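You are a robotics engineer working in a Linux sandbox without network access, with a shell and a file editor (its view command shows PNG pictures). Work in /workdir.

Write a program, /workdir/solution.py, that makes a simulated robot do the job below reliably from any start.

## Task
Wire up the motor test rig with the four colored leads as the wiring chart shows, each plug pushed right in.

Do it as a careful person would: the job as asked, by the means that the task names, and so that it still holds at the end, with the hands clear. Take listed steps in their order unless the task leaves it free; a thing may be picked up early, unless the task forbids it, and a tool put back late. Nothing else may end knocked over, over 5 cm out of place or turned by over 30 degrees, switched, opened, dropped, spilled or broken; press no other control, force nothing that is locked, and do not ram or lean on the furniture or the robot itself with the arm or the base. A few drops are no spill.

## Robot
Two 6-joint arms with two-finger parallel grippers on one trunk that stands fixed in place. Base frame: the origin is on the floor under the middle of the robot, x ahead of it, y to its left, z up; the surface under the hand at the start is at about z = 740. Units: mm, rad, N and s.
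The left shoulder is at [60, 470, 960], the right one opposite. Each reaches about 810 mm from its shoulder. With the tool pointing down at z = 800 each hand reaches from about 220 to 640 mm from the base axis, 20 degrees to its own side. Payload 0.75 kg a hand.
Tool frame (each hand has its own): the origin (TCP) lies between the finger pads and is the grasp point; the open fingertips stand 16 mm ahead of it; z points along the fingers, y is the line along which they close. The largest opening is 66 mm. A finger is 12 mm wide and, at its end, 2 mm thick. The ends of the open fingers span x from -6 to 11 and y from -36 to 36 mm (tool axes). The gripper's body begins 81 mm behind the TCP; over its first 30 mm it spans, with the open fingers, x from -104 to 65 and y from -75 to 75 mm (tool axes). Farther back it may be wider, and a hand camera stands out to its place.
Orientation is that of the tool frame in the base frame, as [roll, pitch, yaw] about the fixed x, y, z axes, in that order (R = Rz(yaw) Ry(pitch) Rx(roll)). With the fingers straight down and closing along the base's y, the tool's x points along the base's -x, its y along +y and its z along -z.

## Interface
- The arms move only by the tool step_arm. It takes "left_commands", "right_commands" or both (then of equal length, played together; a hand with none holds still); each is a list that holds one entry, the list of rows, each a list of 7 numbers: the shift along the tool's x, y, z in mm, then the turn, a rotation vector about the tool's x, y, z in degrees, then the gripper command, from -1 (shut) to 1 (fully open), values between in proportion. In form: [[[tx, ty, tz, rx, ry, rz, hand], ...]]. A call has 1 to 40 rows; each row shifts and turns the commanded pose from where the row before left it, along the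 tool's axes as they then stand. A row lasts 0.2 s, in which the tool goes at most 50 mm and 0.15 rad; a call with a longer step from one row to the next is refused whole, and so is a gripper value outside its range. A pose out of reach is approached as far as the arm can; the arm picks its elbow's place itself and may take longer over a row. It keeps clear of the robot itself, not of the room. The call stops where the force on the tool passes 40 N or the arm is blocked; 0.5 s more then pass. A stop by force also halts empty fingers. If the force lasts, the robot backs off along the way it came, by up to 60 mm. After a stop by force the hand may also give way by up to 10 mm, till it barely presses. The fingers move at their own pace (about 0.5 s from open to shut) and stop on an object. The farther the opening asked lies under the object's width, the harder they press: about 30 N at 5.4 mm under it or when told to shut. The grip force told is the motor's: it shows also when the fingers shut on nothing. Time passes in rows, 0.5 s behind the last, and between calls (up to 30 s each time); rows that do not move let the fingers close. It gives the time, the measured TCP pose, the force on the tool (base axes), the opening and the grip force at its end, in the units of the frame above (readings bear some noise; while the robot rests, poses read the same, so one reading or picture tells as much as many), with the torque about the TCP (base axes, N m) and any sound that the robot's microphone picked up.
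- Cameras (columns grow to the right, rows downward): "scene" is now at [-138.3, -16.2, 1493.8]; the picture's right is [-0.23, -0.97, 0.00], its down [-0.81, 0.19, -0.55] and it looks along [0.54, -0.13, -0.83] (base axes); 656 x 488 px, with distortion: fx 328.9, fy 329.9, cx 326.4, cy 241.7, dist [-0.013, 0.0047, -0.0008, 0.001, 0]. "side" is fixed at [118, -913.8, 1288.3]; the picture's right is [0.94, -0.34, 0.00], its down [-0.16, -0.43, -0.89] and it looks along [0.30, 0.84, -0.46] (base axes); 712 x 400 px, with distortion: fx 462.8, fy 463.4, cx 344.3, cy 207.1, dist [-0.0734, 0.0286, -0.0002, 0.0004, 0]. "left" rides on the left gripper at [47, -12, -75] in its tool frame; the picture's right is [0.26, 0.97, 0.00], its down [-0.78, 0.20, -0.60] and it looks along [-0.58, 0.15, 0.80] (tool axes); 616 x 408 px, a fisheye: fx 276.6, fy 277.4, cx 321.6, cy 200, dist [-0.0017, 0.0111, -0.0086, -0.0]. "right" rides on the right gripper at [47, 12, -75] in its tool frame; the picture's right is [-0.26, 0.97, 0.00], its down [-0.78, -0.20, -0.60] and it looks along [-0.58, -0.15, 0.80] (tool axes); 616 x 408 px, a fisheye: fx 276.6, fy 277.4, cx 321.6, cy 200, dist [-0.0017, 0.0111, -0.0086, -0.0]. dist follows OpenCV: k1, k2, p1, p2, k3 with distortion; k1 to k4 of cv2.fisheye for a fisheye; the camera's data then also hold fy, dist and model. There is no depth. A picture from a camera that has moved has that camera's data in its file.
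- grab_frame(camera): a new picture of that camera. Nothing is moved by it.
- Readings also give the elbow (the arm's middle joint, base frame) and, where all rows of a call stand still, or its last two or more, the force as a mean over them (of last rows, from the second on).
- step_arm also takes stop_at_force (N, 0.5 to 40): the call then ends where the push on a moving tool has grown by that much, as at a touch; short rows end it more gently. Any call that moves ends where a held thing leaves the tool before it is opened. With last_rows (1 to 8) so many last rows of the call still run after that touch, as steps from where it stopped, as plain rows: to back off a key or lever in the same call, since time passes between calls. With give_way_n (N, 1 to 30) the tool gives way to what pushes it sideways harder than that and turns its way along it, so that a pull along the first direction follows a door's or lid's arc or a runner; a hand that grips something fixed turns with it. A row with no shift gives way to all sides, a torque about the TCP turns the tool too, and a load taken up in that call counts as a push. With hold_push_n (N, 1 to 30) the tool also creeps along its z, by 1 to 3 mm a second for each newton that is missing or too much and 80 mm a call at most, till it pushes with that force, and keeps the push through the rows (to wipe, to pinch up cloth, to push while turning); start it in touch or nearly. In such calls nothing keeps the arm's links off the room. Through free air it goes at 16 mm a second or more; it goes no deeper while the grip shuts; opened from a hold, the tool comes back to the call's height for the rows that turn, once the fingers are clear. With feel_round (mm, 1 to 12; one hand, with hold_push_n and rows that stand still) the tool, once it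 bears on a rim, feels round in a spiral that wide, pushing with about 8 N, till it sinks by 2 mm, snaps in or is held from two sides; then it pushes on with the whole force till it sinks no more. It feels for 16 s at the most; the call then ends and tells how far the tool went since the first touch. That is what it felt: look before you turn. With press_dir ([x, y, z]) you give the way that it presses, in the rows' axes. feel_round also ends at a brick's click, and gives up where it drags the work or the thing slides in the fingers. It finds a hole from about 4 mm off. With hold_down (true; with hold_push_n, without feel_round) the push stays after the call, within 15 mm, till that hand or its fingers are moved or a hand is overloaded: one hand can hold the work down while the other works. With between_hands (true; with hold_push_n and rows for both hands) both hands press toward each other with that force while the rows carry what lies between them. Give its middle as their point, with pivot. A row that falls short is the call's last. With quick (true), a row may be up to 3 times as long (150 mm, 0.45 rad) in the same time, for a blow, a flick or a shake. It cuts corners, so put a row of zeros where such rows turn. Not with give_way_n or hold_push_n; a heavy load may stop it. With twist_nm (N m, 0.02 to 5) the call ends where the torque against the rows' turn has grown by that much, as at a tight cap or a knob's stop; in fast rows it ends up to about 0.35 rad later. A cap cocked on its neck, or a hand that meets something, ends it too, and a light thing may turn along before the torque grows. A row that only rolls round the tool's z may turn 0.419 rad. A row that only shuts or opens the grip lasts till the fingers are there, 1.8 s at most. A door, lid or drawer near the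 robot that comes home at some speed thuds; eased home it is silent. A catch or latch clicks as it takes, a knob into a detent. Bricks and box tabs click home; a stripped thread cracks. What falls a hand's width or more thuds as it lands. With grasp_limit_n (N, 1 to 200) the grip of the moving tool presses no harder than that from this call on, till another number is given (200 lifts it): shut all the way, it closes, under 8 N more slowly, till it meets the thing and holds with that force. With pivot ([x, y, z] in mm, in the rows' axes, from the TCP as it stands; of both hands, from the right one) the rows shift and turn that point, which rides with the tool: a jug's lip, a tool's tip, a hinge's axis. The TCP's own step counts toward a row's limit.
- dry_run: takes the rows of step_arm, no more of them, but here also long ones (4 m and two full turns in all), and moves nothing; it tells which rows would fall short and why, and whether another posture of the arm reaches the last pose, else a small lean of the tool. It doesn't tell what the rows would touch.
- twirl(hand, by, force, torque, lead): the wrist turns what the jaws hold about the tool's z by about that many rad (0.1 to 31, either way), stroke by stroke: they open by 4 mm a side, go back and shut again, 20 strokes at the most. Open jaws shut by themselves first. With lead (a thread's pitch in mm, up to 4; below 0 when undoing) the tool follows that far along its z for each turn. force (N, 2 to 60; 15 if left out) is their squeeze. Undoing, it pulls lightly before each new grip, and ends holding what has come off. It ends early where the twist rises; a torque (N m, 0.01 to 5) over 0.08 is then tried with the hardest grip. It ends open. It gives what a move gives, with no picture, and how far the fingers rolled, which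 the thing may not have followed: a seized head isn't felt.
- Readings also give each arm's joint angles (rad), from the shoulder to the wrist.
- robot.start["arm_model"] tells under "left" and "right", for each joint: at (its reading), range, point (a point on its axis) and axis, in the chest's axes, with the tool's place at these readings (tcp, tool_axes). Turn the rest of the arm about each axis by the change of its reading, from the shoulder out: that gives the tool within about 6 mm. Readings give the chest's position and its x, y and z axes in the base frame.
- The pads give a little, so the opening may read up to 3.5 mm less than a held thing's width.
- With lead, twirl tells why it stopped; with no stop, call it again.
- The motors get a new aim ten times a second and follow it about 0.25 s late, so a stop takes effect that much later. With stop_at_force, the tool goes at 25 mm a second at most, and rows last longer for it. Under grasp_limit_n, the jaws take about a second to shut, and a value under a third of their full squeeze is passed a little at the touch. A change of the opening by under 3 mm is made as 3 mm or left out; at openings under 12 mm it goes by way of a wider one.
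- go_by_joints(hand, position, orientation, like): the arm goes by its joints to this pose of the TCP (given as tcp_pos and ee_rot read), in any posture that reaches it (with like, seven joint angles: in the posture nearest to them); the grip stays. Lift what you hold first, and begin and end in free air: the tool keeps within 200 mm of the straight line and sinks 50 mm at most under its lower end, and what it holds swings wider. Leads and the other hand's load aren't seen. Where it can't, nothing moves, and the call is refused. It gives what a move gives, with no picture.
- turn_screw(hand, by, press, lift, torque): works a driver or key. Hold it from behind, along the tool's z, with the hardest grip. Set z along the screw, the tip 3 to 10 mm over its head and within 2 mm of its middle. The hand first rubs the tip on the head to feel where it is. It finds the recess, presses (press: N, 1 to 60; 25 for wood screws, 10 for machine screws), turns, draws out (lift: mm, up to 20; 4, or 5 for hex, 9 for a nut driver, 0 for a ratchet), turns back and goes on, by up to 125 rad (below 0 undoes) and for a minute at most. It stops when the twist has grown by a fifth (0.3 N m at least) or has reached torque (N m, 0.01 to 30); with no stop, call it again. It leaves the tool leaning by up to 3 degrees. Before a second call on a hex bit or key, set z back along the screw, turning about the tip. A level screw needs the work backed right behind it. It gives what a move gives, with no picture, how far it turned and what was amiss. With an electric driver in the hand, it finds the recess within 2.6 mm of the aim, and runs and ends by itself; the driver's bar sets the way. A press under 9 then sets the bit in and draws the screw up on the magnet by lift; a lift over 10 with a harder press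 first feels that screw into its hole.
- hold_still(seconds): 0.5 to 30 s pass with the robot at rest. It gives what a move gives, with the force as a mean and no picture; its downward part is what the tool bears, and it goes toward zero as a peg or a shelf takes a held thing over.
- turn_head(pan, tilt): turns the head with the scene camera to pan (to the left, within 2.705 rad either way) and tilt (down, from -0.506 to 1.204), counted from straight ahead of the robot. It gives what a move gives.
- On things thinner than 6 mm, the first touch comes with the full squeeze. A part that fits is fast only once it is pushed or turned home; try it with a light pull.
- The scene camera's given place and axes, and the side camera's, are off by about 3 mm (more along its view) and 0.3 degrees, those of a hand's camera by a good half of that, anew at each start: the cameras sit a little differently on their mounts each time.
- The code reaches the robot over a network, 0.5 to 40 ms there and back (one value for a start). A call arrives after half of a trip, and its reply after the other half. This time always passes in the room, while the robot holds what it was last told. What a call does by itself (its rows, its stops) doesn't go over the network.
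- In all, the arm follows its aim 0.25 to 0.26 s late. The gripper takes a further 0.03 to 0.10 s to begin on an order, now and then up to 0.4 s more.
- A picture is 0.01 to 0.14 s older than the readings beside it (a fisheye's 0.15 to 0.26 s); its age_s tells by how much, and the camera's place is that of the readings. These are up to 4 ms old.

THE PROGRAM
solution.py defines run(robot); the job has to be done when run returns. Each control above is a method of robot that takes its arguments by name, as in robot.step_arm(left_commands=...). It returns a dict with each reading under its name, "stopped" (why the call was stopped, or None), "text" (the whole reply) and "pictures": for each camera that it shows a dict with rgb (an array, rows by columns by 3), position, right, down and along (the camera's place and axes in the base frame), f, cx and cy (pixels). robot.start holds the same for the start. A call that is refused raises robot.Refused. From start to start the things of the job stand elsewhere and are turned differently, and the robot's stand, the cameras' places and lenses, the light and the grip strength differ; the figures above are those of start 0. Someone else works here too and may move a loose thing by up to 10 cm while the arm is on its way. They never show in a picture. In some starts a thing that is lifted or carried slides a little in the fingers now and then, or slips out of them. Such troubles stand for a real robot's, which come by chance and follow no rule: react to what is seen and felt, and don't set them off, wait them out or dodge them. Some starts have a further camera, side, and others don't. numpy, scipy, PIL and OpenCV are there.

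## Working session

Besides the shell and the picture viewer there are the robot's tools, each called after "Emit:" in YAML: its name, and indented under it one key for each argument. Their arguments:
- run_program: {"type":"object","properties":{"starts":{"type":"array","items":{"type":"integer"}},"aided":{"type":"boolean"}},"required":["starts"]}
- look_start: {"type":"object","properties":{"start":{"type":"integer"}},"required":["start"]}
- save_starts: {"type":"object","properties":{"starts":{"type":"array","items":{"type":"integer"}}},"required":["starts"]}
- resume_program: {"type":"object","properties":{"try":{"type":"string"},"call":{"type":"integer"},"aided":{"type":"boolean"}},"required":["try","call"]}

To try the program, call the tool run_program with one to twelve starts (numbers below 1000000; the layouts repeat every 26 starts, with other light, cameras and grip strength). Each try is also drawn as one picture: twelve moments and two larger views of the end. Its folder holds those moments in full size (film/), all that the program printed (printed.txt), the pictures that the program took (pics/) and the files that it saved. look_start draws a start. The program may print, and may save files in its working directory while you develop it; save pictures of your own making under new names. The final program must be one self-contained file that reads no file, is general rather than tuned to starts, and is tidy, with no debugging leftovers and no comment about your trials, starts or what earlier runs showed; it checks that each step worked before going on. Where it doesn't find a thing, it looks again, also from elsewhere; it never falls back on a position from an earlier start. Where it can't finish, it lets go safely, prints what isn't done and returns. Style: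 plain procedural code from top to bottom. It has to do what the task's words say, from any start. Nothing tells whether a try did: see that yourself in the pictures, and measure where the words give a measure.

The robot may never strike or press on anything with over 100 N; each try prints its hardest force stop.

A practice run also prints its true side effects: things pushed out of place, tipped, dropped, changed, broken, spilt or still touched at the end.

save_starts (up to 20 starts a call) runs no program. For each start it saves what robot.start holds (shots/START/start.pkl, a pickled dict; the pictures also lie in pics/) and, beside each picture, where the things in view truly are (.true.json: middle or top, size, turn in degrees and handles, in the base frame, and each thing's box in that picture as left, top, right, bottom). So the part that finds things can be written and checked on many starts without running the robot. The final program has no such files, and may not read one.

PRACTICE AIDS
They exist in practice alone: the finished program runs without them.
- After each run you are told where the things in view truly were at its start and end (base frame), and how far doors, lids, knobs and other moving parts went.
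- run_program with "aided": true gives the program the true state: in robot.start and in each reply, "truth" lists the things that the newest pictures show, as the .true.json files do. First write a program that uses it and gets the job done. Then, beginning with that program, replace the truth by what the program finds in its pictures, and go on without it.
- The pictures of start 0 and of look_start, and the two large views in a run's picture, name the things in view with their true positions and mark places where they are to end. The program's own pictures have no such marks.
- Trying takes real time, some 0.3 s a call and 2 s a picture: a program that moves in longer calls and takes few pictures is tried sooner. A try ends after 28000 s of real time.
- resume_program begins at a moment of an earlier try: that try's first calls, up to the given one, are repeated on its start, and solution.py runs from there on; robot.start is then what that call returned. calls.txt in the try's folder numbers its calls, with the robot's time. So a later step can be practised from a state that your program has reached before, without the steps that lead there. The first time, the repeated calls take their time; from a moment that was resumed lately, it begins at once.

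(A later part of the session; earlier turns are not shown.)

```bash
cd /workdir && sed -n 1,470p src/d_job.py
```

```text
# ---------------------------------------------------------------- overview

def survey(bot, rig):
    """Looks at the whole table with the hands out of the way; returns the view if it shows the rig."""
    for hand in HANDS:
        park(bot, rig, hand)
    pan = (0.0, 0.15, -0.15)[rig.searches % 3]
    if pan != bot.pan:
        note(bot, bot.robot.turn_head(pan=pan, tilt=0.85))
        bot.pan = pan
    TAG[0] = ('survey', dict(rig.boxes), list(rig.filled))  #D
    view = look(bot, 'scene')
    boxes = {}
    for name in BOXES:
        p, R, share = box_from_above(view, name, rig.boxes.get(name))
        if name in rig.boxes and (share < 0.7 or np.linalg.norm(p - rig.boxes[name][0]) > 8):
            p, R, share = max((p, R, share), box_from_above(view, name), key=lambda found: found[2])
        if name not in rig.boxes or share < 0.7 or np.linalg.norm(p - rig.boxes[name][0]) > 3: print(' box', name, p, round(np.degrees(heading_of(R))), round(share, 2))  #D
        if share < 0.5:
            return None
        boxes[name] = p, R
    rig.boxes, rig.holds, rig.seen = boxes, {}, {}
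    rig.map = map_table(view, rig)
    return view if rig.map else None


def map_table(view, rig):
    """The table before the boxes as the head camera sees it; None if the mat isn't found."""
    for name, low, high in blocks_of(rig):
        hide(view, rig.boxes[name][0] + grid(*zip(low, high)) @ rig.boxes[name][1].T)
    places, colours, seen = top_view(view, np.arange(170, 640, 2.0), np.arange(-600, 600, 2.0), TABLE + PLUG_HALF)
    for name, (p, R) in rig.boxes.items():
        local = (places - p) @ R
        seen &= (local[..., 0] < -10) | (np.abs(local[..., 1]) > BOXES[name]['half'] + 35)
    maps = colour_maps(colours, seen, 2.0)
    mat = cv2.morphologyEx(maps.pop('mat').astype(np.uint8), cv2.MORPH_OPEN, np.ones((9, 9)))
    _, labels, stats, _ = cv2.connectedComponentsWithStats(cv2.morphologyEx(mat, cv2.MORPH_CLOSE, np.ones((17, 17))))
    if len(stats) < 2:
        return None
    hull = cv2.convexHull(cv2.findNonZero((labels == 1 + np.argmax(stats[1:, 4])).astype(np.uint8)))
    on_mat = cv2.fillConvexPoly(np.zeros_like(mat), hull, 1)
    # The lane is a strip of the mat that lies before the loops of the connected leads.
    lane = max(places[on_mat > 0][:, 0].min() + 50, rig.boxes['controller'][0][0] - 215)
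    cables = cable_maps(colours, seen, 2.0)
    return SimpleNamespace(places=places, likeness=maps, cables=cables, lane=lane, eye=view['p'],
                           off_mat=2 * cv2.distanceTransform(1 - on_mat, cv2.DIST_L2, 3), barred=~seen | (on_mat == 0))


def marks_near(places, marks, colour):
    """How many of the marks for a colour lie close to each place."""
    return sum(np.linalg.norm((places - mark)[..., :2], axis=-1) < 25 for other, mark in marks if other == colour)


def loose_plugs(rig, colour):
    """The likeliest loose plugs of a colour in the overview, without those looked for in vain."""
    penalty = 0.5 * ramp(rig.map.off_mat, 0, 30) + marks_near(rig.map.places, rig.in_vain, colour)
    spots = best_spots(rig.map.places, rig.map.likeness[colour], PLUG_SHAPE, len(free_sockets(rig, colour)), penalty)
    return [spot for spot in spots if spot.score > 0.4]


def anchor_of(rig, colour):
    """The place on the table under the rear of the lead's plug that is in, if one is."""
    for socket in rig.wiring[colour]:
        if socket in rig.filled:
            p, R = socket_pose(rig, socket)
            return p - R @ [40, 0, SOCKET_HEIGHT - PLUG_HALF]
    return None


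def cable_spots(rig, colour, plugs):
    """Places where a lead's cable can be pinched near a loose end, each with its length from the anchor."""
    places, cables, anchor = rig.map.places, rig.map.cables, anchor_of(rig, colour)
    own = ramp(cv2.GaussianBlur(2 * cables[colour] - sum(cables.values()), (0, 0), 1), 0.05, 0.4) * ~rig.map.barred
    points = places[own > 0.5]
    if not len(points):
        return []
    ends = [anchor] if anchor is not None else [plug.p for plug in plugs] or points[:1]
    tree = cKDTree(points)
    gaps, first = tree.query(ends)
    along = np.min(dijkstra(tree.sparse_distance_matrix(tree, 25), indices=first) + gaps[:, None], 0)
    length = np.where(np.isinf(along), cKDTree(ends).query(points)[0], along)[tree.query(places)[1]]
    to_end = length if anchor is None else LEAD - 25 - length
    penalty = np.abs(to_end - 55) / 500 + 0.3 * covered(rig, places) + marks_near(places, rig.mishaps, colour)
    penalty += sum(np.linalg.norm(places - plug.p, axis=-1) < 42 for plug in plugs)
    spots = best_spots(places, own.astype(np.float32), CABLE_SHAPE, 6, penalty)
    for spot in spots:
        spot.length = length[spot.cell]
    return [spot for spot in spots if spot.score > 0.1]


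def crowding(rig, plug):
    """The length of cable that lies or hovers where the fingers would close around a plug."""
    near = np.linalg.norm(rig.map.places - plug.p, axis=-1) < 80
    R, sight = rot_z(plug.heading), plug.p - rig.map.eye
    local, inside = (rig.map.places[near] - plug.p) @ R, False
    for height in range(0, 37, 6):
        along, aside, _ = (local + height * sight @ R / sight[2]).T
        inside |= (along > -24 - 0.5 * height) & (along < 12) & (np.abs(aside) < 17)
    own = (np.abs(local[:, 1]) < 11) & (local[:, 0] < 38)
    return 0.6 * np.sum(sum(rig.map.cables.values())[near] * inside * ~own)


def under_loop(rig, colour, places):
    """How surely, from 0 to 1, places on the table lie under a lead's loop once it is connected."""
    (a, A), (b, B) = (socket_pose(rig, socket) for socket in rig.wiring[colour])
    span, offset = np.linalg.norm(b - a), places - (a + b) / 2
    inside = np.minimum(span / 2 - np.abs(offset @ unit(b - a)), 170 - 0.3 * span + offset @ unit(A[:, 0] + B[:, 0]))
    return ramp(inside, -35, 5)


def covered(rig, places):
    return sum(under_loop(rig, colour, places) for colour in rig.wiring if not free_sockets(rig, colour))


def laying_cost(rig, colour):
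    """For each place of the overview, how ill it suits a plug of this colour that is to be taken again."""
    clutter = np.maximum(rig.map.barred, sum(rig.map.cables.values()) - 0.7 * rig.map.cables[colour])
    return 30 * cv2.blur(clutter.astype(np.float32), (35, 35)) + 4 * covered(rig, rig.map.places)


def free_places(rig, colour, *near):
    """The best places for laying a plug down near the given points, and their costs."""
    places, anchor = rig.map.places[::12, ::12].reshape(-1, 3), anchor_of(rig, colour)
    way = sum(np.linalg.norm(places - point, axis=-1) for point in near)
    cost = laying_cost(rig, colour)[::12, ::12].ravel() + (way + np.abs(places[:, 1])) / 150
    if anchor is not None:
        cost += np.maximum(np.linalg.norm(places - anchor, axis=-1) - (LEAD - 75), 0) / 8
    order = np.argsort(cost)[:150]
    return places[order], cost[order]


# ---------------------------------------------------------------- planning

def grasp_pose(plug, tilt, backward=False):
    """The hand's pose with the fingertips on the table, beside the middle of a plug's body."""
    R = tool_axes(plug.heading + np.pi * backward, tilt)
    return plug.p - rot_z(plug.heading) @ [-3 if backward else 9, 0, PLUG_HALF - 1] - R @ HEEL, R


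def seat_pose(p, R, tilt, roll):
    """The hand's pose around a plug that is home in the socket at p."""
    T = R @ tool_axes(0, tilt, roll)
    return p - R @ rot([roll, 0, 0]) @ [PLUG_FRONT + 9, 0, PLUG_HALF] - T @ HEEL, T


def strain(arm, rig, poses):
    """A cost for passing close to limits or things; infinite where a pose can't be taken."""
    room = min(leeway(arm, *pose) for pose in poses)
    if room < 0:
        return np.inf
    gap = min(clearance(rig, *pose) for pose in poses)
    return np.inf if gap < 3 else 3 * ramp(room, 0.25, 0) ** 2 + 8 * ramp(gap, 16, 3) ** 2


def grasp_strain(arm, rig, plug, tilt, backward=False):
    p, R = grasp_pose(plug, tilt, backward)
    return strain(arm, rig, [(p - back * R[:, 2], R) for back in (0, 50, HOVER)] + [(p + 50 * UP, R)])


def possible_holds(bot, rig, hand):
    """The poses in which a hand can press on the controller's heat sink or lid, with their costs."""
    foot, Q = rig.boxes['controller']
    arm, side, holds = bot.arms[hand], HANDS[hand], []
    points = np.vstack([HAND_POINTS[HAND_POINTS[:, 2] < -35], WRIST_POINTS])
    spots = np.vstack([grid([72, 92], [0, 25, 48], [BOXES['controller']['height']]),
                       grid([24], [25, 50, 80], [BOXES['controller']['top']])])
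    for (x, y, z), heading, tilt, spin in itertools.product(spots, np.radians(range(-90, 16, 15)),
                                                            (0.3, 0.55, 0.75, 0.9, 1.0), (-1, -0.5, 0, 0.5, 1)):
        T = tool_axes(side * heading, tilt) @ rot_z(spin)
        p = foot + Q @ [x, side * y, z] - T @ [2.5, 0, 17]
        room = min(leeway(arm, p + height * UP, T) for height in (0, -20, 45))
        gap = clearance(rig, p, T, points) if room > 0.08 else 0
        if gap > 10:
            cost = y / 60 + tilt + 0.3 * abs(spin) + 2 * ramp(room, 0.3, 0.08) ** 2 + 2 * ramp(gap, 30, 10) ** 2
            holds.append(SimpleNamespace(cost=cost, p=p, R=T, body=body_of(arm, p, T)[::2]))
    return sorted(holds, key=lambda hold: hold.cost)


def best_hold(bot, rig, hand, busy_pose):
    """The cost of the best hold that keeps clear of the other arm in its pose, and that hold."""
    if hand not in rig.holds:
        rig.holds[hand] = possible_holds(bot, rig, hand)
    busy, best = cKDTree(body_of(bot.arms[OTHER[hand]], *busy_pose)), (np.inf, None)
    for hold in rig.holds[hand]:
        if hold.cost >= best[0]:
            break
        gap = busy.query(hold.body, distance_upper_bound=75)[0].min()
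        cost = hold.cost + 4 * ramp(gap, 75, 35) ** 2
        if gap > 35 and cost < best[0]:
            best = cost, hold
            hold.gap = gap  #D
    return best


def ways_to_plug_in(bot, rig, socket):
    """For each hand and tilt of the fingers that will do at a socket: the cost and the best roll."""
    p, R = socket_pose(rig, socket)
    ways = {}
    for hand, tilt in itertools.product(HANDS, (0.25, 0.35, 0.45, 0.55, 0.62)):
        best = np.inf, 0
        for roll in (0, 0.15, -0.15, 0.3, -0.3, 0.45, -0.45):
            home, T = seat_pose(p, R, tilt, roll)
            poses = [(home - back * R[:, 0], T) for back in (0, 40, 88)] + [(p + R @ OVER_SOCKET, T)]
            cost = strain(bot.arms[hand], rig, poses) + 3 * abs(roll) + 6 * abs(tilt - 0.42)
            if socket[0] == 'controller' and cost < best[0]:
                # The controller is light: unheld, it gives way, above all to a push near its ends.
                unheld = 7 if abs(socket_offset(socket)[1]) > 50 else 3
                cost += min(0.4 * best_hold(bot, rig, OTHER[hand], (home, T))[0], unheld)
            best = min(best, (cost, roll))
        if best[0] < np.inf:
            ways[hand, tilt] = best
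    return ways


def make_move(cost, target, hand, tilt, backward, socket=None, roll=0.0, lay_at=None):
    return SimpleNamespace(cost=cost, target=target, hand=hand, tilt=tilt, backward=backward,
                           socket=socket, roll=roll, lay_at=lay_at)


def easiest_grasps(bot, rig, target):
    grasps = sorted((grasp_strain(bot.arms[hand], rig, target, tilt, backward) + 2 * abs(tilt - 0.25) + backward,
                     hand, tilt, backward)
                    for hand, tilt, backward in itertools.product(HANDS, (0, 0.12, 0.25, 0.4, 0.55), (False, True)))
    return [grasp for grasp in grasps if grasp[0] < np.inf][:4]


def plan_direct(bot, rig, plug, socket, ways):
    """The easiest way to take a plug from where it lies right to a socket; its cost is infinite if there is none."""
    best = make_move(np.inf, plug, None, 0, False)
    for (hand, tilt), (cost, roll) in sorted(ways.items(), key=lambda way: way[1]):
        if cost < best.cost:
            cost += grasp_strain(bot.arms[hand], rig, plug, tilt)
            best = make_move(cost, plug, hand, tilt, False, socket, roll) if cost < best.cost else best
    return best


def plan_relay(bot, rig, colour, plug, socket, ways):
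    """The easiest way to lay a plug on a free place from which it can go right to a socket."""
    grasps = easiest_grasps(bot, rig, plug)
    places, cost = free_places(rig, colour, plug.p, socket_pose(rig, socket)[0])

    @functools.cache
    def onward(k, steps):
        laid = SimpleNamespace(p=places[k], heading=np.radians(15 * steps))
        return min(plan_direct(bot, rig, laid, socket, ways).cost, 16)

    best, least = make_move(np.inf, plug, None, 0, False), np.inf
    for k in range(len(places)):
        if not grasps or cost[k] + grasps[0][0] + min(ways.values())[0] > least:
            break
        # Let go, the plug springs most of the way round to where its cable trails.
        trailing = np.arctan2(*(places[k] - plug.p + 100 * rot_z(plug.heading)[:, 0])[1::-1])
        for heading in np.radians(range(-90, 91, 30)):
            laid = SimpleNamespace(p=places[k], heading=heading)
            bend = wrap(trailing - heading)
            second = np.mean([onward(k, round((heading + 0.6 * bend) / np.radians(15)) + d) for d in (-1, 1)])
            if second < 16 and cost[k] + grasps[0][0] + second < least:
                first, *grasp = min((grasp[0] + grasp_strain(bot.arms[grasp[1]], rig, laid, *grasp[2:]), *grasp[1:])
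                                    for grasp in grasps)
                total = cost[k] + first + second + 0.3 * bend ** 2
                if total < least:
                    best, least = make_move(first + second, plug, *grasp, socket, lay_at=laid), total
    return best


def plan_move(bot, rig, colour, plugs, ways):
    """What to do next with a lead: a plug, the hand that takes it and where it goes; None if nothing will do."""
    pairs = [(plug, socket) for plug in plugs for socket in ways if ways[socket]]
    direct = [plan_direct(bot, rig, plug, socket, ways[socket]) for plug, socket in pairs]

    def burden(plug, socket):
        way = np.linalg.norm(plug.p - socket_pose(rig, socket)[0])
        return way / 100 + 5 * covered(rig, plug.p) + min(crowding(rig, plug) / 8, 3)

    def other_end(plug, socket):
        cost = sum(min(move.cost, 8) + 0.8 * burden(*pair) for pair, move in zip(pairs, direct)
                   if pair[0] is not plug and pair[1] != socket)
        # The lead should neither cross itself nor come to lie over its other plug.
        here = socket_pose(rig, socket)[0][1]
        for other, there in itertools.product(plugs, rig.wiring[colour]):
            if other is not plug and there != socket:
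                side = np.sign(other.p[1] - plug.p[1])
                cost += 3 * (side * (socket_pose(rig, there)[0][1] - here) < 0) + 3 * ramp(side * (other.p[1] - here), 50, 20)
        return cost

    best, least, detour = None, np.inf, 3.5 + 2 * rig.relays[colour]
    for (plug, socket), move in sorted(zip(pairs, direct), key=lambda entry: burden(*entry[0])):
        besides = burden(plug, socket) + other_end(plug, socket) + 6 * marks_near(plug.p, rig.mishaps, colour)
        if not may_take(rig, colour, plug):
            continue
        if min(ways[socket].values())[0] + detour < min(move.cost, least - besides):
            relay = plan_relay(bot, rig, colour, plug, socket, ways[socket])
            relay.cost += detour
            move = min(move, relay, key=lambda option: option.cost)
        if move.cost + besides < least:
            best, least = move, move.cost + besides
    return best


def may_take(rig, colour, plug):
    """A plug is left alone if taking it has gone wrong twice or would thread its lead through a loop."""
    return marks_near(plug.p, rig.mishaps, colour) < 2 and (covered(rig, plug.p) < 0.95 or rig.tugs[colour] >= 2)


def plan_tug(bot, rig, colour, plugs):
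    """The easiest way to pinch a lead's cable and draw its loose end to a free place; None if there is none."""
    anchor, room = anchor_of(rig, colour), laying_cost(rig, colour).astype(np.float32)
    places = rig.map.places[::10, ::10].reshape(-1, 3)
    socket = np.mean([socket_pose(rig, s)[0] for s in free_sockets(rig, colour)], 0)

    def cost_at(points):
        return sample(room, (points - rig.map.places[0, 0])[None, :, 1::-1] / 2)[0]

    best = None
    for spot in cable_spots(rig, colour, plugs):
        end = min([plug.p - spot.p for plug in plugs if np.linalg.norm(plug.p - spot.p) < 130],
                  key=np.linalg.norm, default=np.zeros(3))
        shift = places - spot.p
        trailing = places + np.linalg.norm(end) * unit(end - shift)
        cost = (cost_at(places) + cost_at(places + end) + cost_at(trailing)) / 2 + 2 * covered(rig, places - shift / 2)
        cost += np.abs(np.linalg.norm(shift, axis=1) - 110) / 25 + 6 * ramp(unit(shift) @ unit(end), 0, 1)
        cost += np.linalg.norm(places - socket, axis=1) / 200 + crowding(rig, spot) / 6 - 8 * spot.score
        if anchor is not None:
            reach = max(spot.length - 10, np.linalg.norm(spot.p - anchor))
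            cost[np.linalg.norm(places - anchor, axis=1) > reach] = np.inf
        for (first, *grasp), k in itertools.product(easiest_grasps(bot, rig, spot), np.argsort(cost)[:25]):
            if first + cost[k] < (best.cost if best else np.inf):
                laid = SimpleNamespace(p=places[k], heading=spot.heading)
                total = first + cost[k] + strain(bot.arms[grasp[0]], rig, [grasp_pose(laid, *grasp[1:])])
                if total < (best.cost if best else np.inf):
                    best = make_move(total, spot, *grasp, lay_at=laid)
    return best


def choose_lead(rig, loose):
    """The lead to go on with: a begun one, or else one that lies near its sockets and will bury no loose plugs."""
    def cost(colour):
        free = free_sockets(rig, colour)
        ways = [np.linalg.norm(plug.p - socket_pose(rig, s)[0]) for plug in loose[colour] for s in free]
        buried = sum(under_loop(rig, colour, np.array([plug.p for plug in plugs])).min()
                     for other, plugs in loose.items() if other != colour and plugs)
        begun = 8 * (len(free) == 1) + 5 * (rig.relays[colour] + rig.tugs[colour] > 0)
        return np.mean(ways or 600) / 100 + min(buried, 1) - begun + 3 * max(rig.failures[colour] - 2, 0)

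    return min(loose, key=cost)


# ---------------------------------------------------------------- taking and laying down

def hover(bot, rig, colour, move, find):
    """Brings the open hand over the move's target; returns the target as it is seen from there, or None."""
    print(' plan', move.hand, move.target.p, round(np.degrees(move.target.heading)), 'tilt', move.tilt, move.backward, move.socket, (move.lay_at.p, round(np.degrees(move.lay_at.heading))) if move.lay_at else move.roll, round(move.cost, 1))  #D
    park(bot, rig, OTHER[move.hand])
    p, R = grasp_pose(move.target, move.tilt, move.backward)
    bot.arms[move.hand].grip = OPEN / 33 - 1
    if not travel(bot, rig, move.hand, p - HOVER * R[:, 2], R):
        return None
    TAG[0] = ('hover' if find is plug_on_table else 'cable', colour, move.target)  #D
    return find(look(bot, move.hand), colour, move.target, 50)


def approach(bot, rig, colour, plugs, sockets):
    """Brings a hand over one of the plugs; returns the move that suits it as it is seen from there."""
    ways = {socket: ways_to_plug_in(bot, rig, socket) for socket in sockets}
    tried = plugs
    for attempt in range(3):
        move = plan_move(bot, rig, colour, plugs, ways)
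        if not move:
            break
        planned, seen = move.target, hover(bot, rig, colour, move, plug_on_table)
        tried = tried if attempt else [planned]
        if not seen:
            rig.in_vain.append((colour, tried[0].p))
            return None
        as_planned = np.linalg.norm((seen.p - planned.p)[:2]) < 25 and abs(wrap(seen.heading - planned.heading)) < 0.35
        if as_planned and leeway(bot.arms[move.hand], *grasp_pose(seen, move.tilt, move.backward)) > -0.02:
            move.target, move.mapped_at = seen, tried[0].p
            return move
        seen.p[2] = TABLE + PLUG_HALF
        plugs = [seen]
    rig.mishaps += [(colour, plug.p) for plug in tried]
    return None


def close_in(bot, colour, move, find):
    """Goes down toward the target in two steps and follows it; returns the two views of it, or None."""
    looks = []
    for back in (55, 26):
        p, R = grasp_pose(move.target, move.tilt, move.backward)
        if not settle(bot, move.hand, p - back * R[:, 2], R, 3):
            return None
        TAG[0] = ('near' if find is plug_on_table else 'cable', colour, move.target)  #D
        view = look(bot, move.hand)
        seen = find(view, colour, move.target, 20)
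        if not seen or abs(wrap(seen.heading - move.target.heading)) > 0.5:
            return None
        move.target = seen
        looks.append((view, seen))
    return looks


def pinch(bot, move):
    """Sets the fingertips on the table beside the target and shuts them; returns the opening, or None."""
    hand, target = move.hand, move.target
    p, R = grasp_pose(target, move.tilt, move.backward)
    if not touch_down(bot, hand, p, R, 8):
        return None
    # The table's height tells how far along the line of sight the target lies.
    tcp, T = measured(bot, hand)
    height = (tcp + T @ HEEL)[2] + PLUG_HALF
    target.p = np.r_[(target.p + 0.6 * (height - target.p[2]) * target.sight)[:2], height]
    p, R = grasp_pose(target, move.tilt, move.backward)
    if not (nudge(bot, hand, p + 6 * UP, R) and nudge(bot, hand, p + 3 * UP, R)
            and settle(bot, hand, p + 0.3 * UP, R, 1.5, 2) and set_fingers(bot, hand, 0)):
        return None
    print('   grip', bot.reply[hand + '_opening'], bot.reply[hand + '_gripper_force'], measured(bot, hand)[0] - p, force_on(bot, hand))  #D
    return bot.reply[hand + '_opening']


def take(bot, colour, move, wary):
    """Takes the plug under the hand and lifts it; returns its pose in the tool's frame, or None."""
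    hand, looks = move.hand, close_in(bot, colour, move, plug_on_table)
    if not looks:
        return None
    others = [other for other in TINT if other != colour or not move.backward]
    in_the_way = cable_in_the_way(looks, others, -move.tilt if move.backward else move.tilt)
    if in_the_way: print('   in the way', in_the_way)  #D
    if in_the_way > (12 if wary else 60) or abs((pinch(bot, move) or 0) - HELD) > 0.8:
        return None
    tcp, T = measured(bot, hand)
    if not (nudge(bot, hand, tcp + 50 * UP, T, free=False) and holds_plug(bot, hand)):
        return None
    return (move.target.p - tcp) @ T * [1, 0, 1], T.T @ rot_z(move.target.heading)


def let_go(bot, hand):
    """Opens the fingers and draws them clear of the plug."""
    p, R = measured(bot, hand)
    set_fingers(bot, hand, OPEN)
    return nudge(bot, hand, p + 15 * UP - 20 * R[:, 2], R, free=False)


def lay_down(bot, rig, hand, p, R):
    done = travel(bot, rig, hand, p + 50 * UP, R) and touch_down(bot, hand, p, R, 7)
    done = done and nudge(bot, hand, measured(bot, hand)[0] + 2 * UP, R, free=False)
    return let_go(bot, hand) and done


def tug(bot, rig, colour, plugs):
    """Draws a lead by its cable till a plug that can't be taken where it is lies free; True if it was drawn."""
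    move = plan_tug(bot, rig, colour, plugs)
    if not move:
        print('RESULT no tug')  #D
        return False
    mapped_at, hand = move.target.p, move.hand
    move.target = hover(bot, rig, colour, move, cable_on_table)
    drawn = bool(move.target and close_in(bot, colour, move, cable_on_table) and (pinch(bot, move) or 0) > 0.8)
    if drawn:
        p, R = measured(bot, hand)
        way = np.linspace(p, p + move.lay_at.p - mapped_at, 5) + 14 * UP
        drawn = all(nudge(bot, hand, point, R, free=False) for point in way)
    if bot.arms[hand].grip < -0.9:
        let_go(bot, hand)
    if not drawn:
        rig.mishaps.append((colour, mapped_at))
    print('RESULT tug', drawn)  #D
    return drawn
```

```bash
cd /workdir && sed -n 471,930p src/d_job.py
```

```text
def draw_along(bot, rig, move):
    """Lifts the lead and carries it along the lane till its other end lies free before the controller's middle."""
    hand, middle = move.hand, rig.boxes['controller'][0][1]
    side = np.sign(socket_pose(rig, move.socket)[0][1] - middle)
    for height, x, tilt in itertools.product((220, 170, 120), rig.map.lane + np.array([30, 60, 0]), (0.4, 0.2, 0.6)):
        y = middle + side * np.sqrt(LEAD ** 2 - (height - 20) ** 2)
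        poses = [(np.array([x, y + part * (measured(bot, hand)[0][1] - y), TABLE + height]),
                  tool_axes(-part * HANDS[hand], tilt)) for part in (0.6, 0)]
        if all(leeway(bot.arms[hand], *pose) > 0.1 for pose in poses):
            print('   draw', height, x, tilt)  #D
            return all(travel(bot, rig, hand, *pose) for pose in poses)
    return True


# ---------------------------------------------------------------- plugging in

# A hand is turned by some degrees from how it reads. So a job has the socket's axes twice:
# as that hand sees them (R) and as it has to move along them (axes).

def note_socket(job, view, hole, R):
    tcp = view['tool'][0]
    job.hole, job.R = tcp + job.axes @ R.T @ (hole - tcp), R


def socket_in(job, view):
    """The pose in which a view of the job's hand should show the socket."""
    tcp = view['tool'][0]
    return tcp + job.R @ job.axes.T @ (job.hole - tcp), job.R


def at_socket(job, p, T):
    """The reading with which the hand has this pose in the socket's frame."""
    return job.hole + job.axes @ p, job.R @ T


def find_socket(bot, rig, job):
    """Looks at the box from above its face and notes where the socket is; returns the view, or None."""
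    name, (p, R) = job.socket[0], socket_pose(rig, job.socket)
    last = rig.seen.get((job.hand, name))
    for aside in (0, 25 * HANDS[job.hand]):
        if not travel(bot, rig, job.hand, p + R @ (OVER_SOCKET + [0, aside, 0]), R @ tool_axes(0, job.tilt, job.roll)):
            return None
        TAG[0] = ('box', job.socket, last or rig.boxes[name])  #D
        view = look(bot, job.hand)
        foot, Q, share = box_from_hand(view, name, *(last or rig.boxes[name]), rig.filled)
        print('   box', job.socket[1], (foot + Q @ socket_offset(job.socket) - p) @ R, np.degrees(rotvec(R.T @ Q)), round(share, 2))  #D
        if share > 0.5:
            if last:   # a push may have shifted the box
                turned = rot_z(heading_of(Q) - heading_of(last[1])) @ R
                rig.boxes[name], rig.holds = (rig.boxes[name][0] + (foot - last[0]) * [1, 1, 0], turned), {}
            rig.seen[job.hand, name], job.axes = (foot, Q), rig.boxes[name][1]
            note_socket(job, view, foot + Q @ socket_offset(job.socket), Q)
            return view
    return None


def pin_place(bot, job):
    """Where the tip of the held plug's pin is in the socket's frame."""
    p, T = measured(bot, job.hand)
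    return (p - job.hole) @ job.axes + T @ (job.held[0] + job.held[1] @ PIN_TIP) @ job.R


def around_pin(job, depth, aside=(0, 0), pitch=0.0, yaw=0.0):
    """The hand's pose in the socket's frame with the pin at this depth, in line or leaning about the mouth."""
    lean = rot([0, pitch, yaw])
    T = lean @ rot_y(-0.03) @ rot([job.roll, 0, 0]) @ job.held[1].T
    return [depth / 2, *aside] + lean[:, 0] * depth / 2 - T @ (job.held[0] + job.held[1] @ PIN_TIP), T


def pin_pose(job, *place, **lean):
    return at_socket(job, *around_pin(job, *place, **lean))


def look_at_pin(bot, job, span, over_mat):
    """Measures the held plug and its socket in one picture; False if either isn't seen."""
    view = look(bot, job.hand)
    LOG[-1]['tag'] = ('socket', job.colour, job.socket, *socket_in(job, view), job.held, span)  #D
    held, plug_share = plug_in_hand(view, job.colour, job.held)
    if over_mat or job.colour != 'black':   # before a dark box, a black plug's outline isn't sure
        job.held = held
    tcp, T = view['tool']
    plug = tcp + T @ job.held[0], T @ job.held[1]
    hole, R, share = socket_from_hand(view, job.socket, *socket_in(job, view), plug, span)
    moved = (hole - socket_in(job, view)[0]) @ R  #D
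    if share > 0.55:
        note_socket(job, view, hole, R)
    print('   socket moved', moved, round(share, 2), 'tip', job.held[0] + job.held[1] @ PIN_TIP, round(plug_share, 2), 'at', pin_place(bot, job))  #D
    return share > 0.55 and plug_share > 0.4 and holds_plug(bot, job.hand)


def has_room(bot, rig, job, depth):
    """Whether the hand can hold the pin at this depth; the rig is known as the head camera sees it."""
    p, T = around_pin(job, depth)
    hole, R = socket_pose(rig, job.socket)
    return leeway(bot.arms[job.hand], *at_socket(job, p, T)) > -0.05 and clearance(rig, hole + R @ p, R @ T) > 0


def line_up(bot, rig, job, stage):
    """Brings the pin close before the hole in three stages with a look at each; a failed look goes one back."""
    for attempt in range(7):
        depth, span = ((-70, 14), (-22, 6), (-8, 3))[stage]
        # From afar, the socket shows between the fingers only with the hand a little to the side.
        aside = job.aim + [HANDS[job.hand] * (depth + 8) * (0.22, 0.22, 0.36, 0.08)[attempt % 4], 0]
        if not (has_room(bot, rig, job, depth) and has_room(bot, rig, job, 12)):
            print('   strained')  #D
            return False
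        if not all(nudge(bot, job.hand, *pin_pose(job, depth - back, aside)) for back in (6, 0)):
            return False
        seen = look_at_pin(bot, job, span, stage == 0)
        if not holds_plug(bot, job.hand) or seen and stage == 2:
            return seen
        stage = stage + 1 if seen else max(stage - 1, 0)
    return False


def rock(bot, job, push):
    """Pushes or pulls the plug while the hand rocks about the pin, so that the pin doesn't bind."""
    depth = pin_place(bot, job)[0]
    sway = (0.07 if depth < 9 else 0.045) * np.sin(np.linspace(0, 2 * np.pi, 13))
    done = press_through(bot, job.hand, [pin_pose(job, depth, job.aim, a, job.yaw) for a in sway], push * job.axes[:, 0])
    job.aim = np.clip((job.aim + pin_place(bot, job)[1:]) / 2, (-10, -1.2), (10, 1.2))
    print('     push', push, pin_place(bot, job), force_on(bot, job.hand) @ job.R, truth(bot, job))  #D
    return done


def ease_off(bot, hand):
    send(bot, hand, [pressing(bot.arms[hand], *measured(bot, hand), np.zeros(3))])


def feed_pin(bot, job):
    """Feeds the pin gently into the hole; False if it meets the box's face instead."""
    hand = job.hand
    for depth in (-5.5, -4.6, -4, -3.4, -2.8, -2.2):
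        if not nudge(bot, hand, *pin_pose(job, depth, job.aim)):
            return False
        miss = np.linalg.norm(pin_place(bot, job)[1:] - job.aim)
        if depth > -5 and miss < 0.7:
            break
    if miss > 2.5:
        print('     off aim', pin_place(bot, job))  #D
        return False
    note(bot, bot.robot.hold_still(seconds=0.5))
    rest = force_on(bot, hand)
    trace = [str(pin_place(bot, job))]  #D
    for depth in np.arange(1.5, 14, 2):
        if not nudge(bot, hand, *pin_pose(job, depth, job.aim), free=False, still=2):
            return False
        trace.append('%.1f:%.0f' % (pin_place(bot, job)[0], (force_on(bot, hand) - rest) @ job.R[:, 0]))  #D
        if (rest - force_on(bot, hand)) @ job.axes[:, 0] > 4.5 and pin_place(bot, job)[0] < depth - 1.5:
            break
    print('     in', job.aim, ' '.join(trace), pin_place(bot, job), truth(bot, job))  #D
    first = pin_place(bot, job)[0]
    inside = min(first + 3.5, 8.5)
    for push in (5, 7, 7, 9, 9):
        if first < -3 or pin_place(bot, job)[0] > inside or not rock(bot, job, push):
            break
    return pin_place(bot, job)[0] > inside


def draw_back(bot, job):
    now, *aside = pin_place(bot, job)
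    for depth in (now, now - 4, now - 9, min(now - 12, -22)):
        nudge(bot, job.hand, *pin_pose(job, depth, aside, yaw=job.yaw), free=False)


def hold_controller(bot, rig, job):
    """Presses with the other hand's shut fingers on top of the controller, if it can; returns the hold."""
    hand, (p, T) = OTHER[job.hand], measured(bot, job.hand)
    arm, hold = bot.arms[hand], best_hold(bot, rig, hand, (p + 8 * job.axes[:, 0], T))[1]
    if hold:
        arm.grip = -0.9
        if travel(bot, rig, hand, hold.p + 45 * UP, hold.R) and touch_down(bot, hand, hold.p, hold.R, 16):
            for force in (12, 21):
                send(bot, hand, [pressing(arm, *measured(bot, hand), -force * UP)], still=2, step=5)
        print('   hold', round(hold.cost, 1), round(min(hold.gap, 99)), measured(bot, hand)[0] - hold.p, force_on(bot, hand), round(np.arccos(-hold.R[2, 2]), 2))  #D
    return hold


def push_home(bot, job, box_held):
    """Pushes the plug, harder whenever it sticks, till it snaps or the box gives way; True if it snapped."""
    push, catch = 7, np.inf
    for _ in range(18):
        depth = pin_place(bot, job)[0]
        if push >= 9 and catch == np.inf:
            catch = np.clip(depth + 1, 12, 17)
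        slide = max(depth - catch, 0)
        if not box_held and push >= 9:   # a sliding box turns away from the push
            job.yaw = -np.sign(socket_offset(job.socket)[1]) * (0.009 + 0.008 * slide)
        if bot.snaps > job.snaps or slide > 12 or push > 25 or not rock(bot, job, push):
            break
        push += 2 * (pin_place(bot, job)[0] < depth + 1)
    ease_off(bot, job.hand)
    return bot.snaps > job.snaps


def pull_out(bot, job):
    """Rocks a plug back out of its socket; False if it stays in."""
    outside, pops = pin_place(bot, job)[0] - 8, bot.pops
    for pull in (5, 7, 9, 9, 11, 11, 11, 13):
        if not (holds_plug(bot, job.hand) and rock(bot, job, -pull)):
            break
        if pin_place(bot, job)[0] < outside:
            draw_back(bot, job)
            bot.pops = pops
            return True
    ease_off(bot, job.hand)
    return False


def seat_plug(bot, rig, job):
    """Pushes a plug whose pin has entered home, or else takes it out again; True if it is left in."""
    hold = job.socket[0] == 'controller' and bot.snaps == job.snaps and hold_controller(bot, rig, job)
    left_in = push_home(bot, job, bool(hold)) or not pull_out(bot, job)
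    if hold:
        nudge(bot, OTHER[job.hand], hold.p + 45 * UP, hold.R, free=False)
        park(bot, rig, OTHER[job.hand])
    return left_in


def make_job(bot, colour, socket, hand, tilt, roll, held=None):
    return SimpleNamespace(colour=colour, socket=socket, hand=hand, tilt=tilt, roll=roll, held=held,
                           hole=None, R=None, axes=None, aim=np.zeros(2), yaw=0.0, snaps=bot.snaps)


def face_socket(bot, rig, job):
    """Finds the socket from above and lowers the held plug before it."""
    if not (find_socket(bot, rig, job) and holds_plug(bot, job.hand)):
        return False
    p, T = pin_pose(job, -80, (-14 * HANDS[job.hand], 0))
    return send(bot, job.hand, [(p + 70 * UP, T), (p, T)])


def plug_in(bot, rig, job):
    """Carries the held plug to its socket and pushes it home; True if it is left in."""
    aims, stage, pushes = [(0, 0), (0, 0.6), (0, -0.6), (0, 0), (0.8, 0.2), (-0.8, 0.2), (0, 1.2), (0, -1.2)], 0, 0
    while aims and pushes < 2:
        job.aim, job.yaw = np.array(aims[0], float), 0.0
        if stage == 0 and not face_socket(bot, rig, job):
            return False
        if not line_up(bot, rig, job, stage):
            draw_back(bot, job)
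            return False
        if not feed_pin(bot, job):
            draw_back(bot, job)
            aims = aims[1:]
            stage = 0 if len(aims) % 3 == 2 else 2
        elif seat_plug(bot, rig, job):
            return True
        else:
            stage, pushes = 0, pushes + 1
    return False


def release(bot, rig, job, left_in):
    """Lets go of a plug in its socket and checks it, or else lays it down; True if it is home."""
    if not left_in:
        print('RESULT not in', holds_plug(bot, job.hand))  #D
        hole, R = socket_pose(rig, job.socket)
        places = [SimpleNamespace(p=p, heading=heading_of(R)) for p in free_places(rig, job.colour, hole, hole)[0]]
        place = min(places[:40], key=lambda place: max(grasp_strain(bot.arms[job.hand], rig, place, job.tilt), 2))
        if holds_plug(bot, job.hand):
            lay_down(bot, rig, job.hand, *grasp_pose(place, job.tilt))
        else:
            let_go(bot, job.hand)
        return False
    rig.filled.append(job.socket)
    let_go(bot, job.hand)
    gap, share = gap_of(bot, rig, job)
    home = bot.snaps > job.snaps and not stands_out(gap, share)
    if not home:
        rig.doubts.append(job.socket)
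    print('RESULT', 'in' if home else 'doubt', job.socket[1])  #D
    return home


def gap_of(bot, rig, job):
    """How far the plug stands out of its socket, and how well it is seen."""
    view = find_socket(bot, rig, job)
    if not view:
        return np.inf, 0
    TAG[0] = LOG[-1]['tag'] = ('check', job.colour, job.socket, rig.boxes[job.socket[0]])  #D
    gap, share = gap_at_socket(view, job.colour, *socket_in(job, view))
    print('   check', job.socket[1], 'gap', round(gap, 1), round(share, 2))  #D
    return gap, share


def take_again(bot, job, gap):
    """Grips a plug that stands out of its socket by gap; True if it is held."""
    middle = np.array([-gap - PLUG_FRONT, 0, 0])
    p, T = seat_pose(np.array([-gap, 0, 0]), np.eye(3), job.tilt, job.roll)
    if not settle(bot, job.hand, *at_socket(job, p - 40 * T[:, 2], T), 3):
        return False
    view = look(bot, job.hand)
    hole, R = socket_in(job, view)
    LOG[-1]['tag'] = ('again', job.colour, job.socket, hole, R, (hole + R @ middle, R))  #D
    hole, R, share = socket_from_hand(view, job.socket, hole, R, (hole + R @ middle, R), 8)
    print('   again', round(share, 2))  #D
    if share < 0.3:
        return False
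    note_socket(job, view, hole, R)
    if all(settle(bot, job.hand, *at_socket(job, p - back * T[:, 2], T)) for back in (18, 0)):
        set_fingers(bot, job.hand, 0)
    job.held = (middle - p) @ T, T.T
    job.aim = pin_place(bot, job)[1:]
    return holds_plug(bot, job.hand)


def look_at_plug(bot, rig, socket):
    """Looks at a plug that is in, from up to three sides; returns a job for it, its gap and how well it is seen."""
    colour = next(colour for colour in rig.wiring if socket in rig.wiring[colour])
    rig.filled.remove(socket)
    ways = sorted(ways_to_plug_in(bot, rig, socket).items(), key=lambda way: way[1])
    rig.filled.append(socket)
    job, gap, share = None, np.inf, 0
    for (hand, tilt), (_, roll) in ways[:3]:
        park(bot, rig, OTHER[hand])
        bot.arms[hand].grip = OPEN / 33 - 1
        job = make_job(bot, colour, socket, hand, tilt, roll)
        gap, share = gap_of(bot, rig, job)
        if share > 0.35:
            break
    return job, gap, share


def stands_out(gap, share):
    return gap > 3.5 and share > 0.6


def inspect(bot, rig, socket):
    """Looks closely at a plug that is in doubt and, unless it is home, puts it in afresh; True if it is home."""
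    job, gap, share = look_at_plug(bot, rig, socket)
    if gap == np.inf:
        rig.doubts.append(socket)
        return False
    # Before its black disc, a black plug can't be seen to be home.
    if share > 0.35 and gap < 2.5 and job.colour != 'black':
        return True
    rig.filled.remove(socket)
    if share <= 0.35 or gap > 11:
        return False
    if not take_again(bot, job, gap):
        return release(bot, rig, job, True)
    return release(bot, rig, job, not pull_out(bot, job) or plug_in(bot, rig, job))


# ---------------------------------------------------------------- the job

def move_a_plug(bot, rig, colour, plugs):
    """Puts one of a lead's plugs into a socket, or lays it where that can be done from; True if it worked."""
    sockets = free_sockets(rig, colour)
    way, farthest = max((np.linalg.norm(plug.p - socket_pose(rig, s)[0]), s) for plug in plugs for s in sockets)
    # A lead from afar goes to its farthest socket first, which draws its other end along.
    from_afar = len(sockets) == 2 and way > LEAD + 35
    move = approach(bot, rig, colour, plugs, [farthest] if from_afar else sockets)
    if not move:
        print('RESULT no approach')  #D
        return False
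    held = take(bot, colour, move, wary=rig.tugs[colour] < 2)
    if not held:
        print('RESULT not taken')  #D
        rig.mishaps.append((colour, move.mapped_at))
        if bot.arms[move.hand].grip < -0.9:
            let_go(bot, move.hand)
        return False
    if move.lay_at:
        print('RESULT relay')  #D
        rig.relays[colour] += 1
        return lay_down(bot, rig, move.hand, *grasp_pose(move.lay_at, move.tilt, move.backward))
    job = make_job(bot, colour, move.socket, move.hand, move.tilt, move.roll, held)
    left_in = (not from_afar or draw_along(bot, rig, move)) and plug_in(bot, rig, job)
    if left_in:
        rig.relays[colour] = rig.tugs[colour] = 0
    return release(bot, rig, job, left_in)


def advance_a_lead(bot, rig):
    """Takes the next step with one of the leads that aren't connected yet."""
    loose = {colour: loose_plugs(rig, colour) for colour in rig.wiring if free_sockets(rig, colour)}
    colour = choose_lead(rig, loose)
    print('==', colour, round(bot.reply['t']), [(s.p[:2], round(np.degrees(s.heading)), round(float(s.score), 2)) for s in loose[colour]])  #D
    if any(may_take(rig, colour, plug) for plug in loose[colour]):
        worked = changed = move_a_plug(bot, rig, colour, loose[colour])
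    elif not loose[colour] and rig.searches % 2 == 0:
        rig.searches += 1
        return
    else:
        worked, changed = tug(bot, rig, colour, loose[colour]), True
        rig.tugs[colour] += 1
        rig.searches += rig.searches % 2
    rig.failures[colour] += not worked
    if changed:
        rig.in_vain, rig.mishaps = ([mark for mark in marks if mark[0] != colour] for marks in (rig.in_vain, rig.mishaps))


def wire_up(bot, rig):
    """Works till every plug is in and has been heard or seen to be home; True if it got there."""
    for _ in range(60):
        view = survey(bot, rig)
        rig.wiring = rig.wiring or (view and read_chart(view, rig))
        if not (view and rig.wiring):
            rig.searches += 1
        elif rig.doubts:
            print('== inspect', rig.doubts[0], round(bot.reply['t']))  #D
            socket = rig.doubts.pop(0)
            rig.inspections[socket] += 1
            if rig.inspections[socket] > 4:
                rig.doubts.append(socket)
                return False
            inspect(bot, rig, socket)
        elif len(rig.filled) < len(SOCKETS):
            advance_a_lead(bot, rig)
            if sum(rig.failures.values()) > 7: break  #D
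        elif bot.pops:   # some plug has come loose since it snapped
            rig.doubts, bot.pops = list(SOCKETS), 0
        else:
            print('== final', round(bot.reply['t']))  #D
            rig.doubts = [socket for socket in SOCKETS if stands_out(*look_at_plug(bot, rig, socket)[1:])]
            if not (rig.doubts or bot.pops):
                return True
    return False


def truth(bot, job):  #D
    tcp, T = np.array(bot.reply[job.hand + '_tcp_pos']), bot.reply.get('truth', [])  #D
    P = [x for x in T if x['name'] == job.colour + ' plug' and np.linalg.norm(x['centre'] - tcp) < 40]  #D
    B = [x for x in T if x['name'] == {'supply': 'bench supply', 'controller': 'speed controller', 'motor': 'motor stand'}[job.socket[0]]]  #D
    if not P: return ''  #D
    P = P[0]; yaw = (P['yaw'] + 180) % 180 - 90; tilt = P['tilt'] - 90  #D
    if not B: return 'T ? %s %d %d' % (np.array(P['centre'], int), yaw, tilt)  #D
    B = B[0]; Q = rot_z(np.radians(B['yaw'] + 90))  #D
    hole = np.array([*B['centre'][:2], 740.]) - (59.5 if job.socket[0] == 'supply' else 65) * Q[:, 0] + Q @ socket_offset(job.socket)  #D
    return 'T %s y%d p%d box%s%d' % ((P['centre'] + rot_z(np.radians(yaw)) @ rot_y(-np.radians(tilt)) @ [30, 0, 0] - hole) @ Q, yaw - B['yaw'] - 90, tilt, np.array(B['centre'][:2], int), B['yaw'] + 90)  #D
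  #D
  #D
def run(robot):
    bot = SimpleNamespace(robot=robot, reply=robot.start, pan=None, snaps=0, pops=0,
                          arms={hand: make_arm(robot.start, hand) for hand in HANDS})
    for hand, arm in bot.arms.items():
        arm.command = measured(bot, hand)
        arm.camera = camera_mount(bot, hand, robot.start['pictures'][hand])
    rig = SimpleNamespace(boxes={}, seen={}, map=None, holds={}, wiring=None, filled=[], doubts=[], searches=0,
                          in_vain=[], mishaps=[], relays=Counter(), tugs=Counter(), failures=Counter(),
                          inspections=Counter())
    try:
        done = wire_up(bot, rig)
    except robot.Refused as refusal:
        print('The robot refused a move:', refusal)
        done = False
    for hand in HANDS:
        if holds_plug(bot, hand):
            let_go(bot, hand)
        park(bot, rig, hand)
    if done:
        print('All eight plugs are home.')
    elif not rig.wiring:
        print('Not done: the rig or its chart was not found.')
    else:
        left = [' '.join(s) for s in SOCKETS if s not in rig.filled or s in rig.doubts]
        print('Not done:', ', '.join(left) or 'the last check of the plugs')
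```

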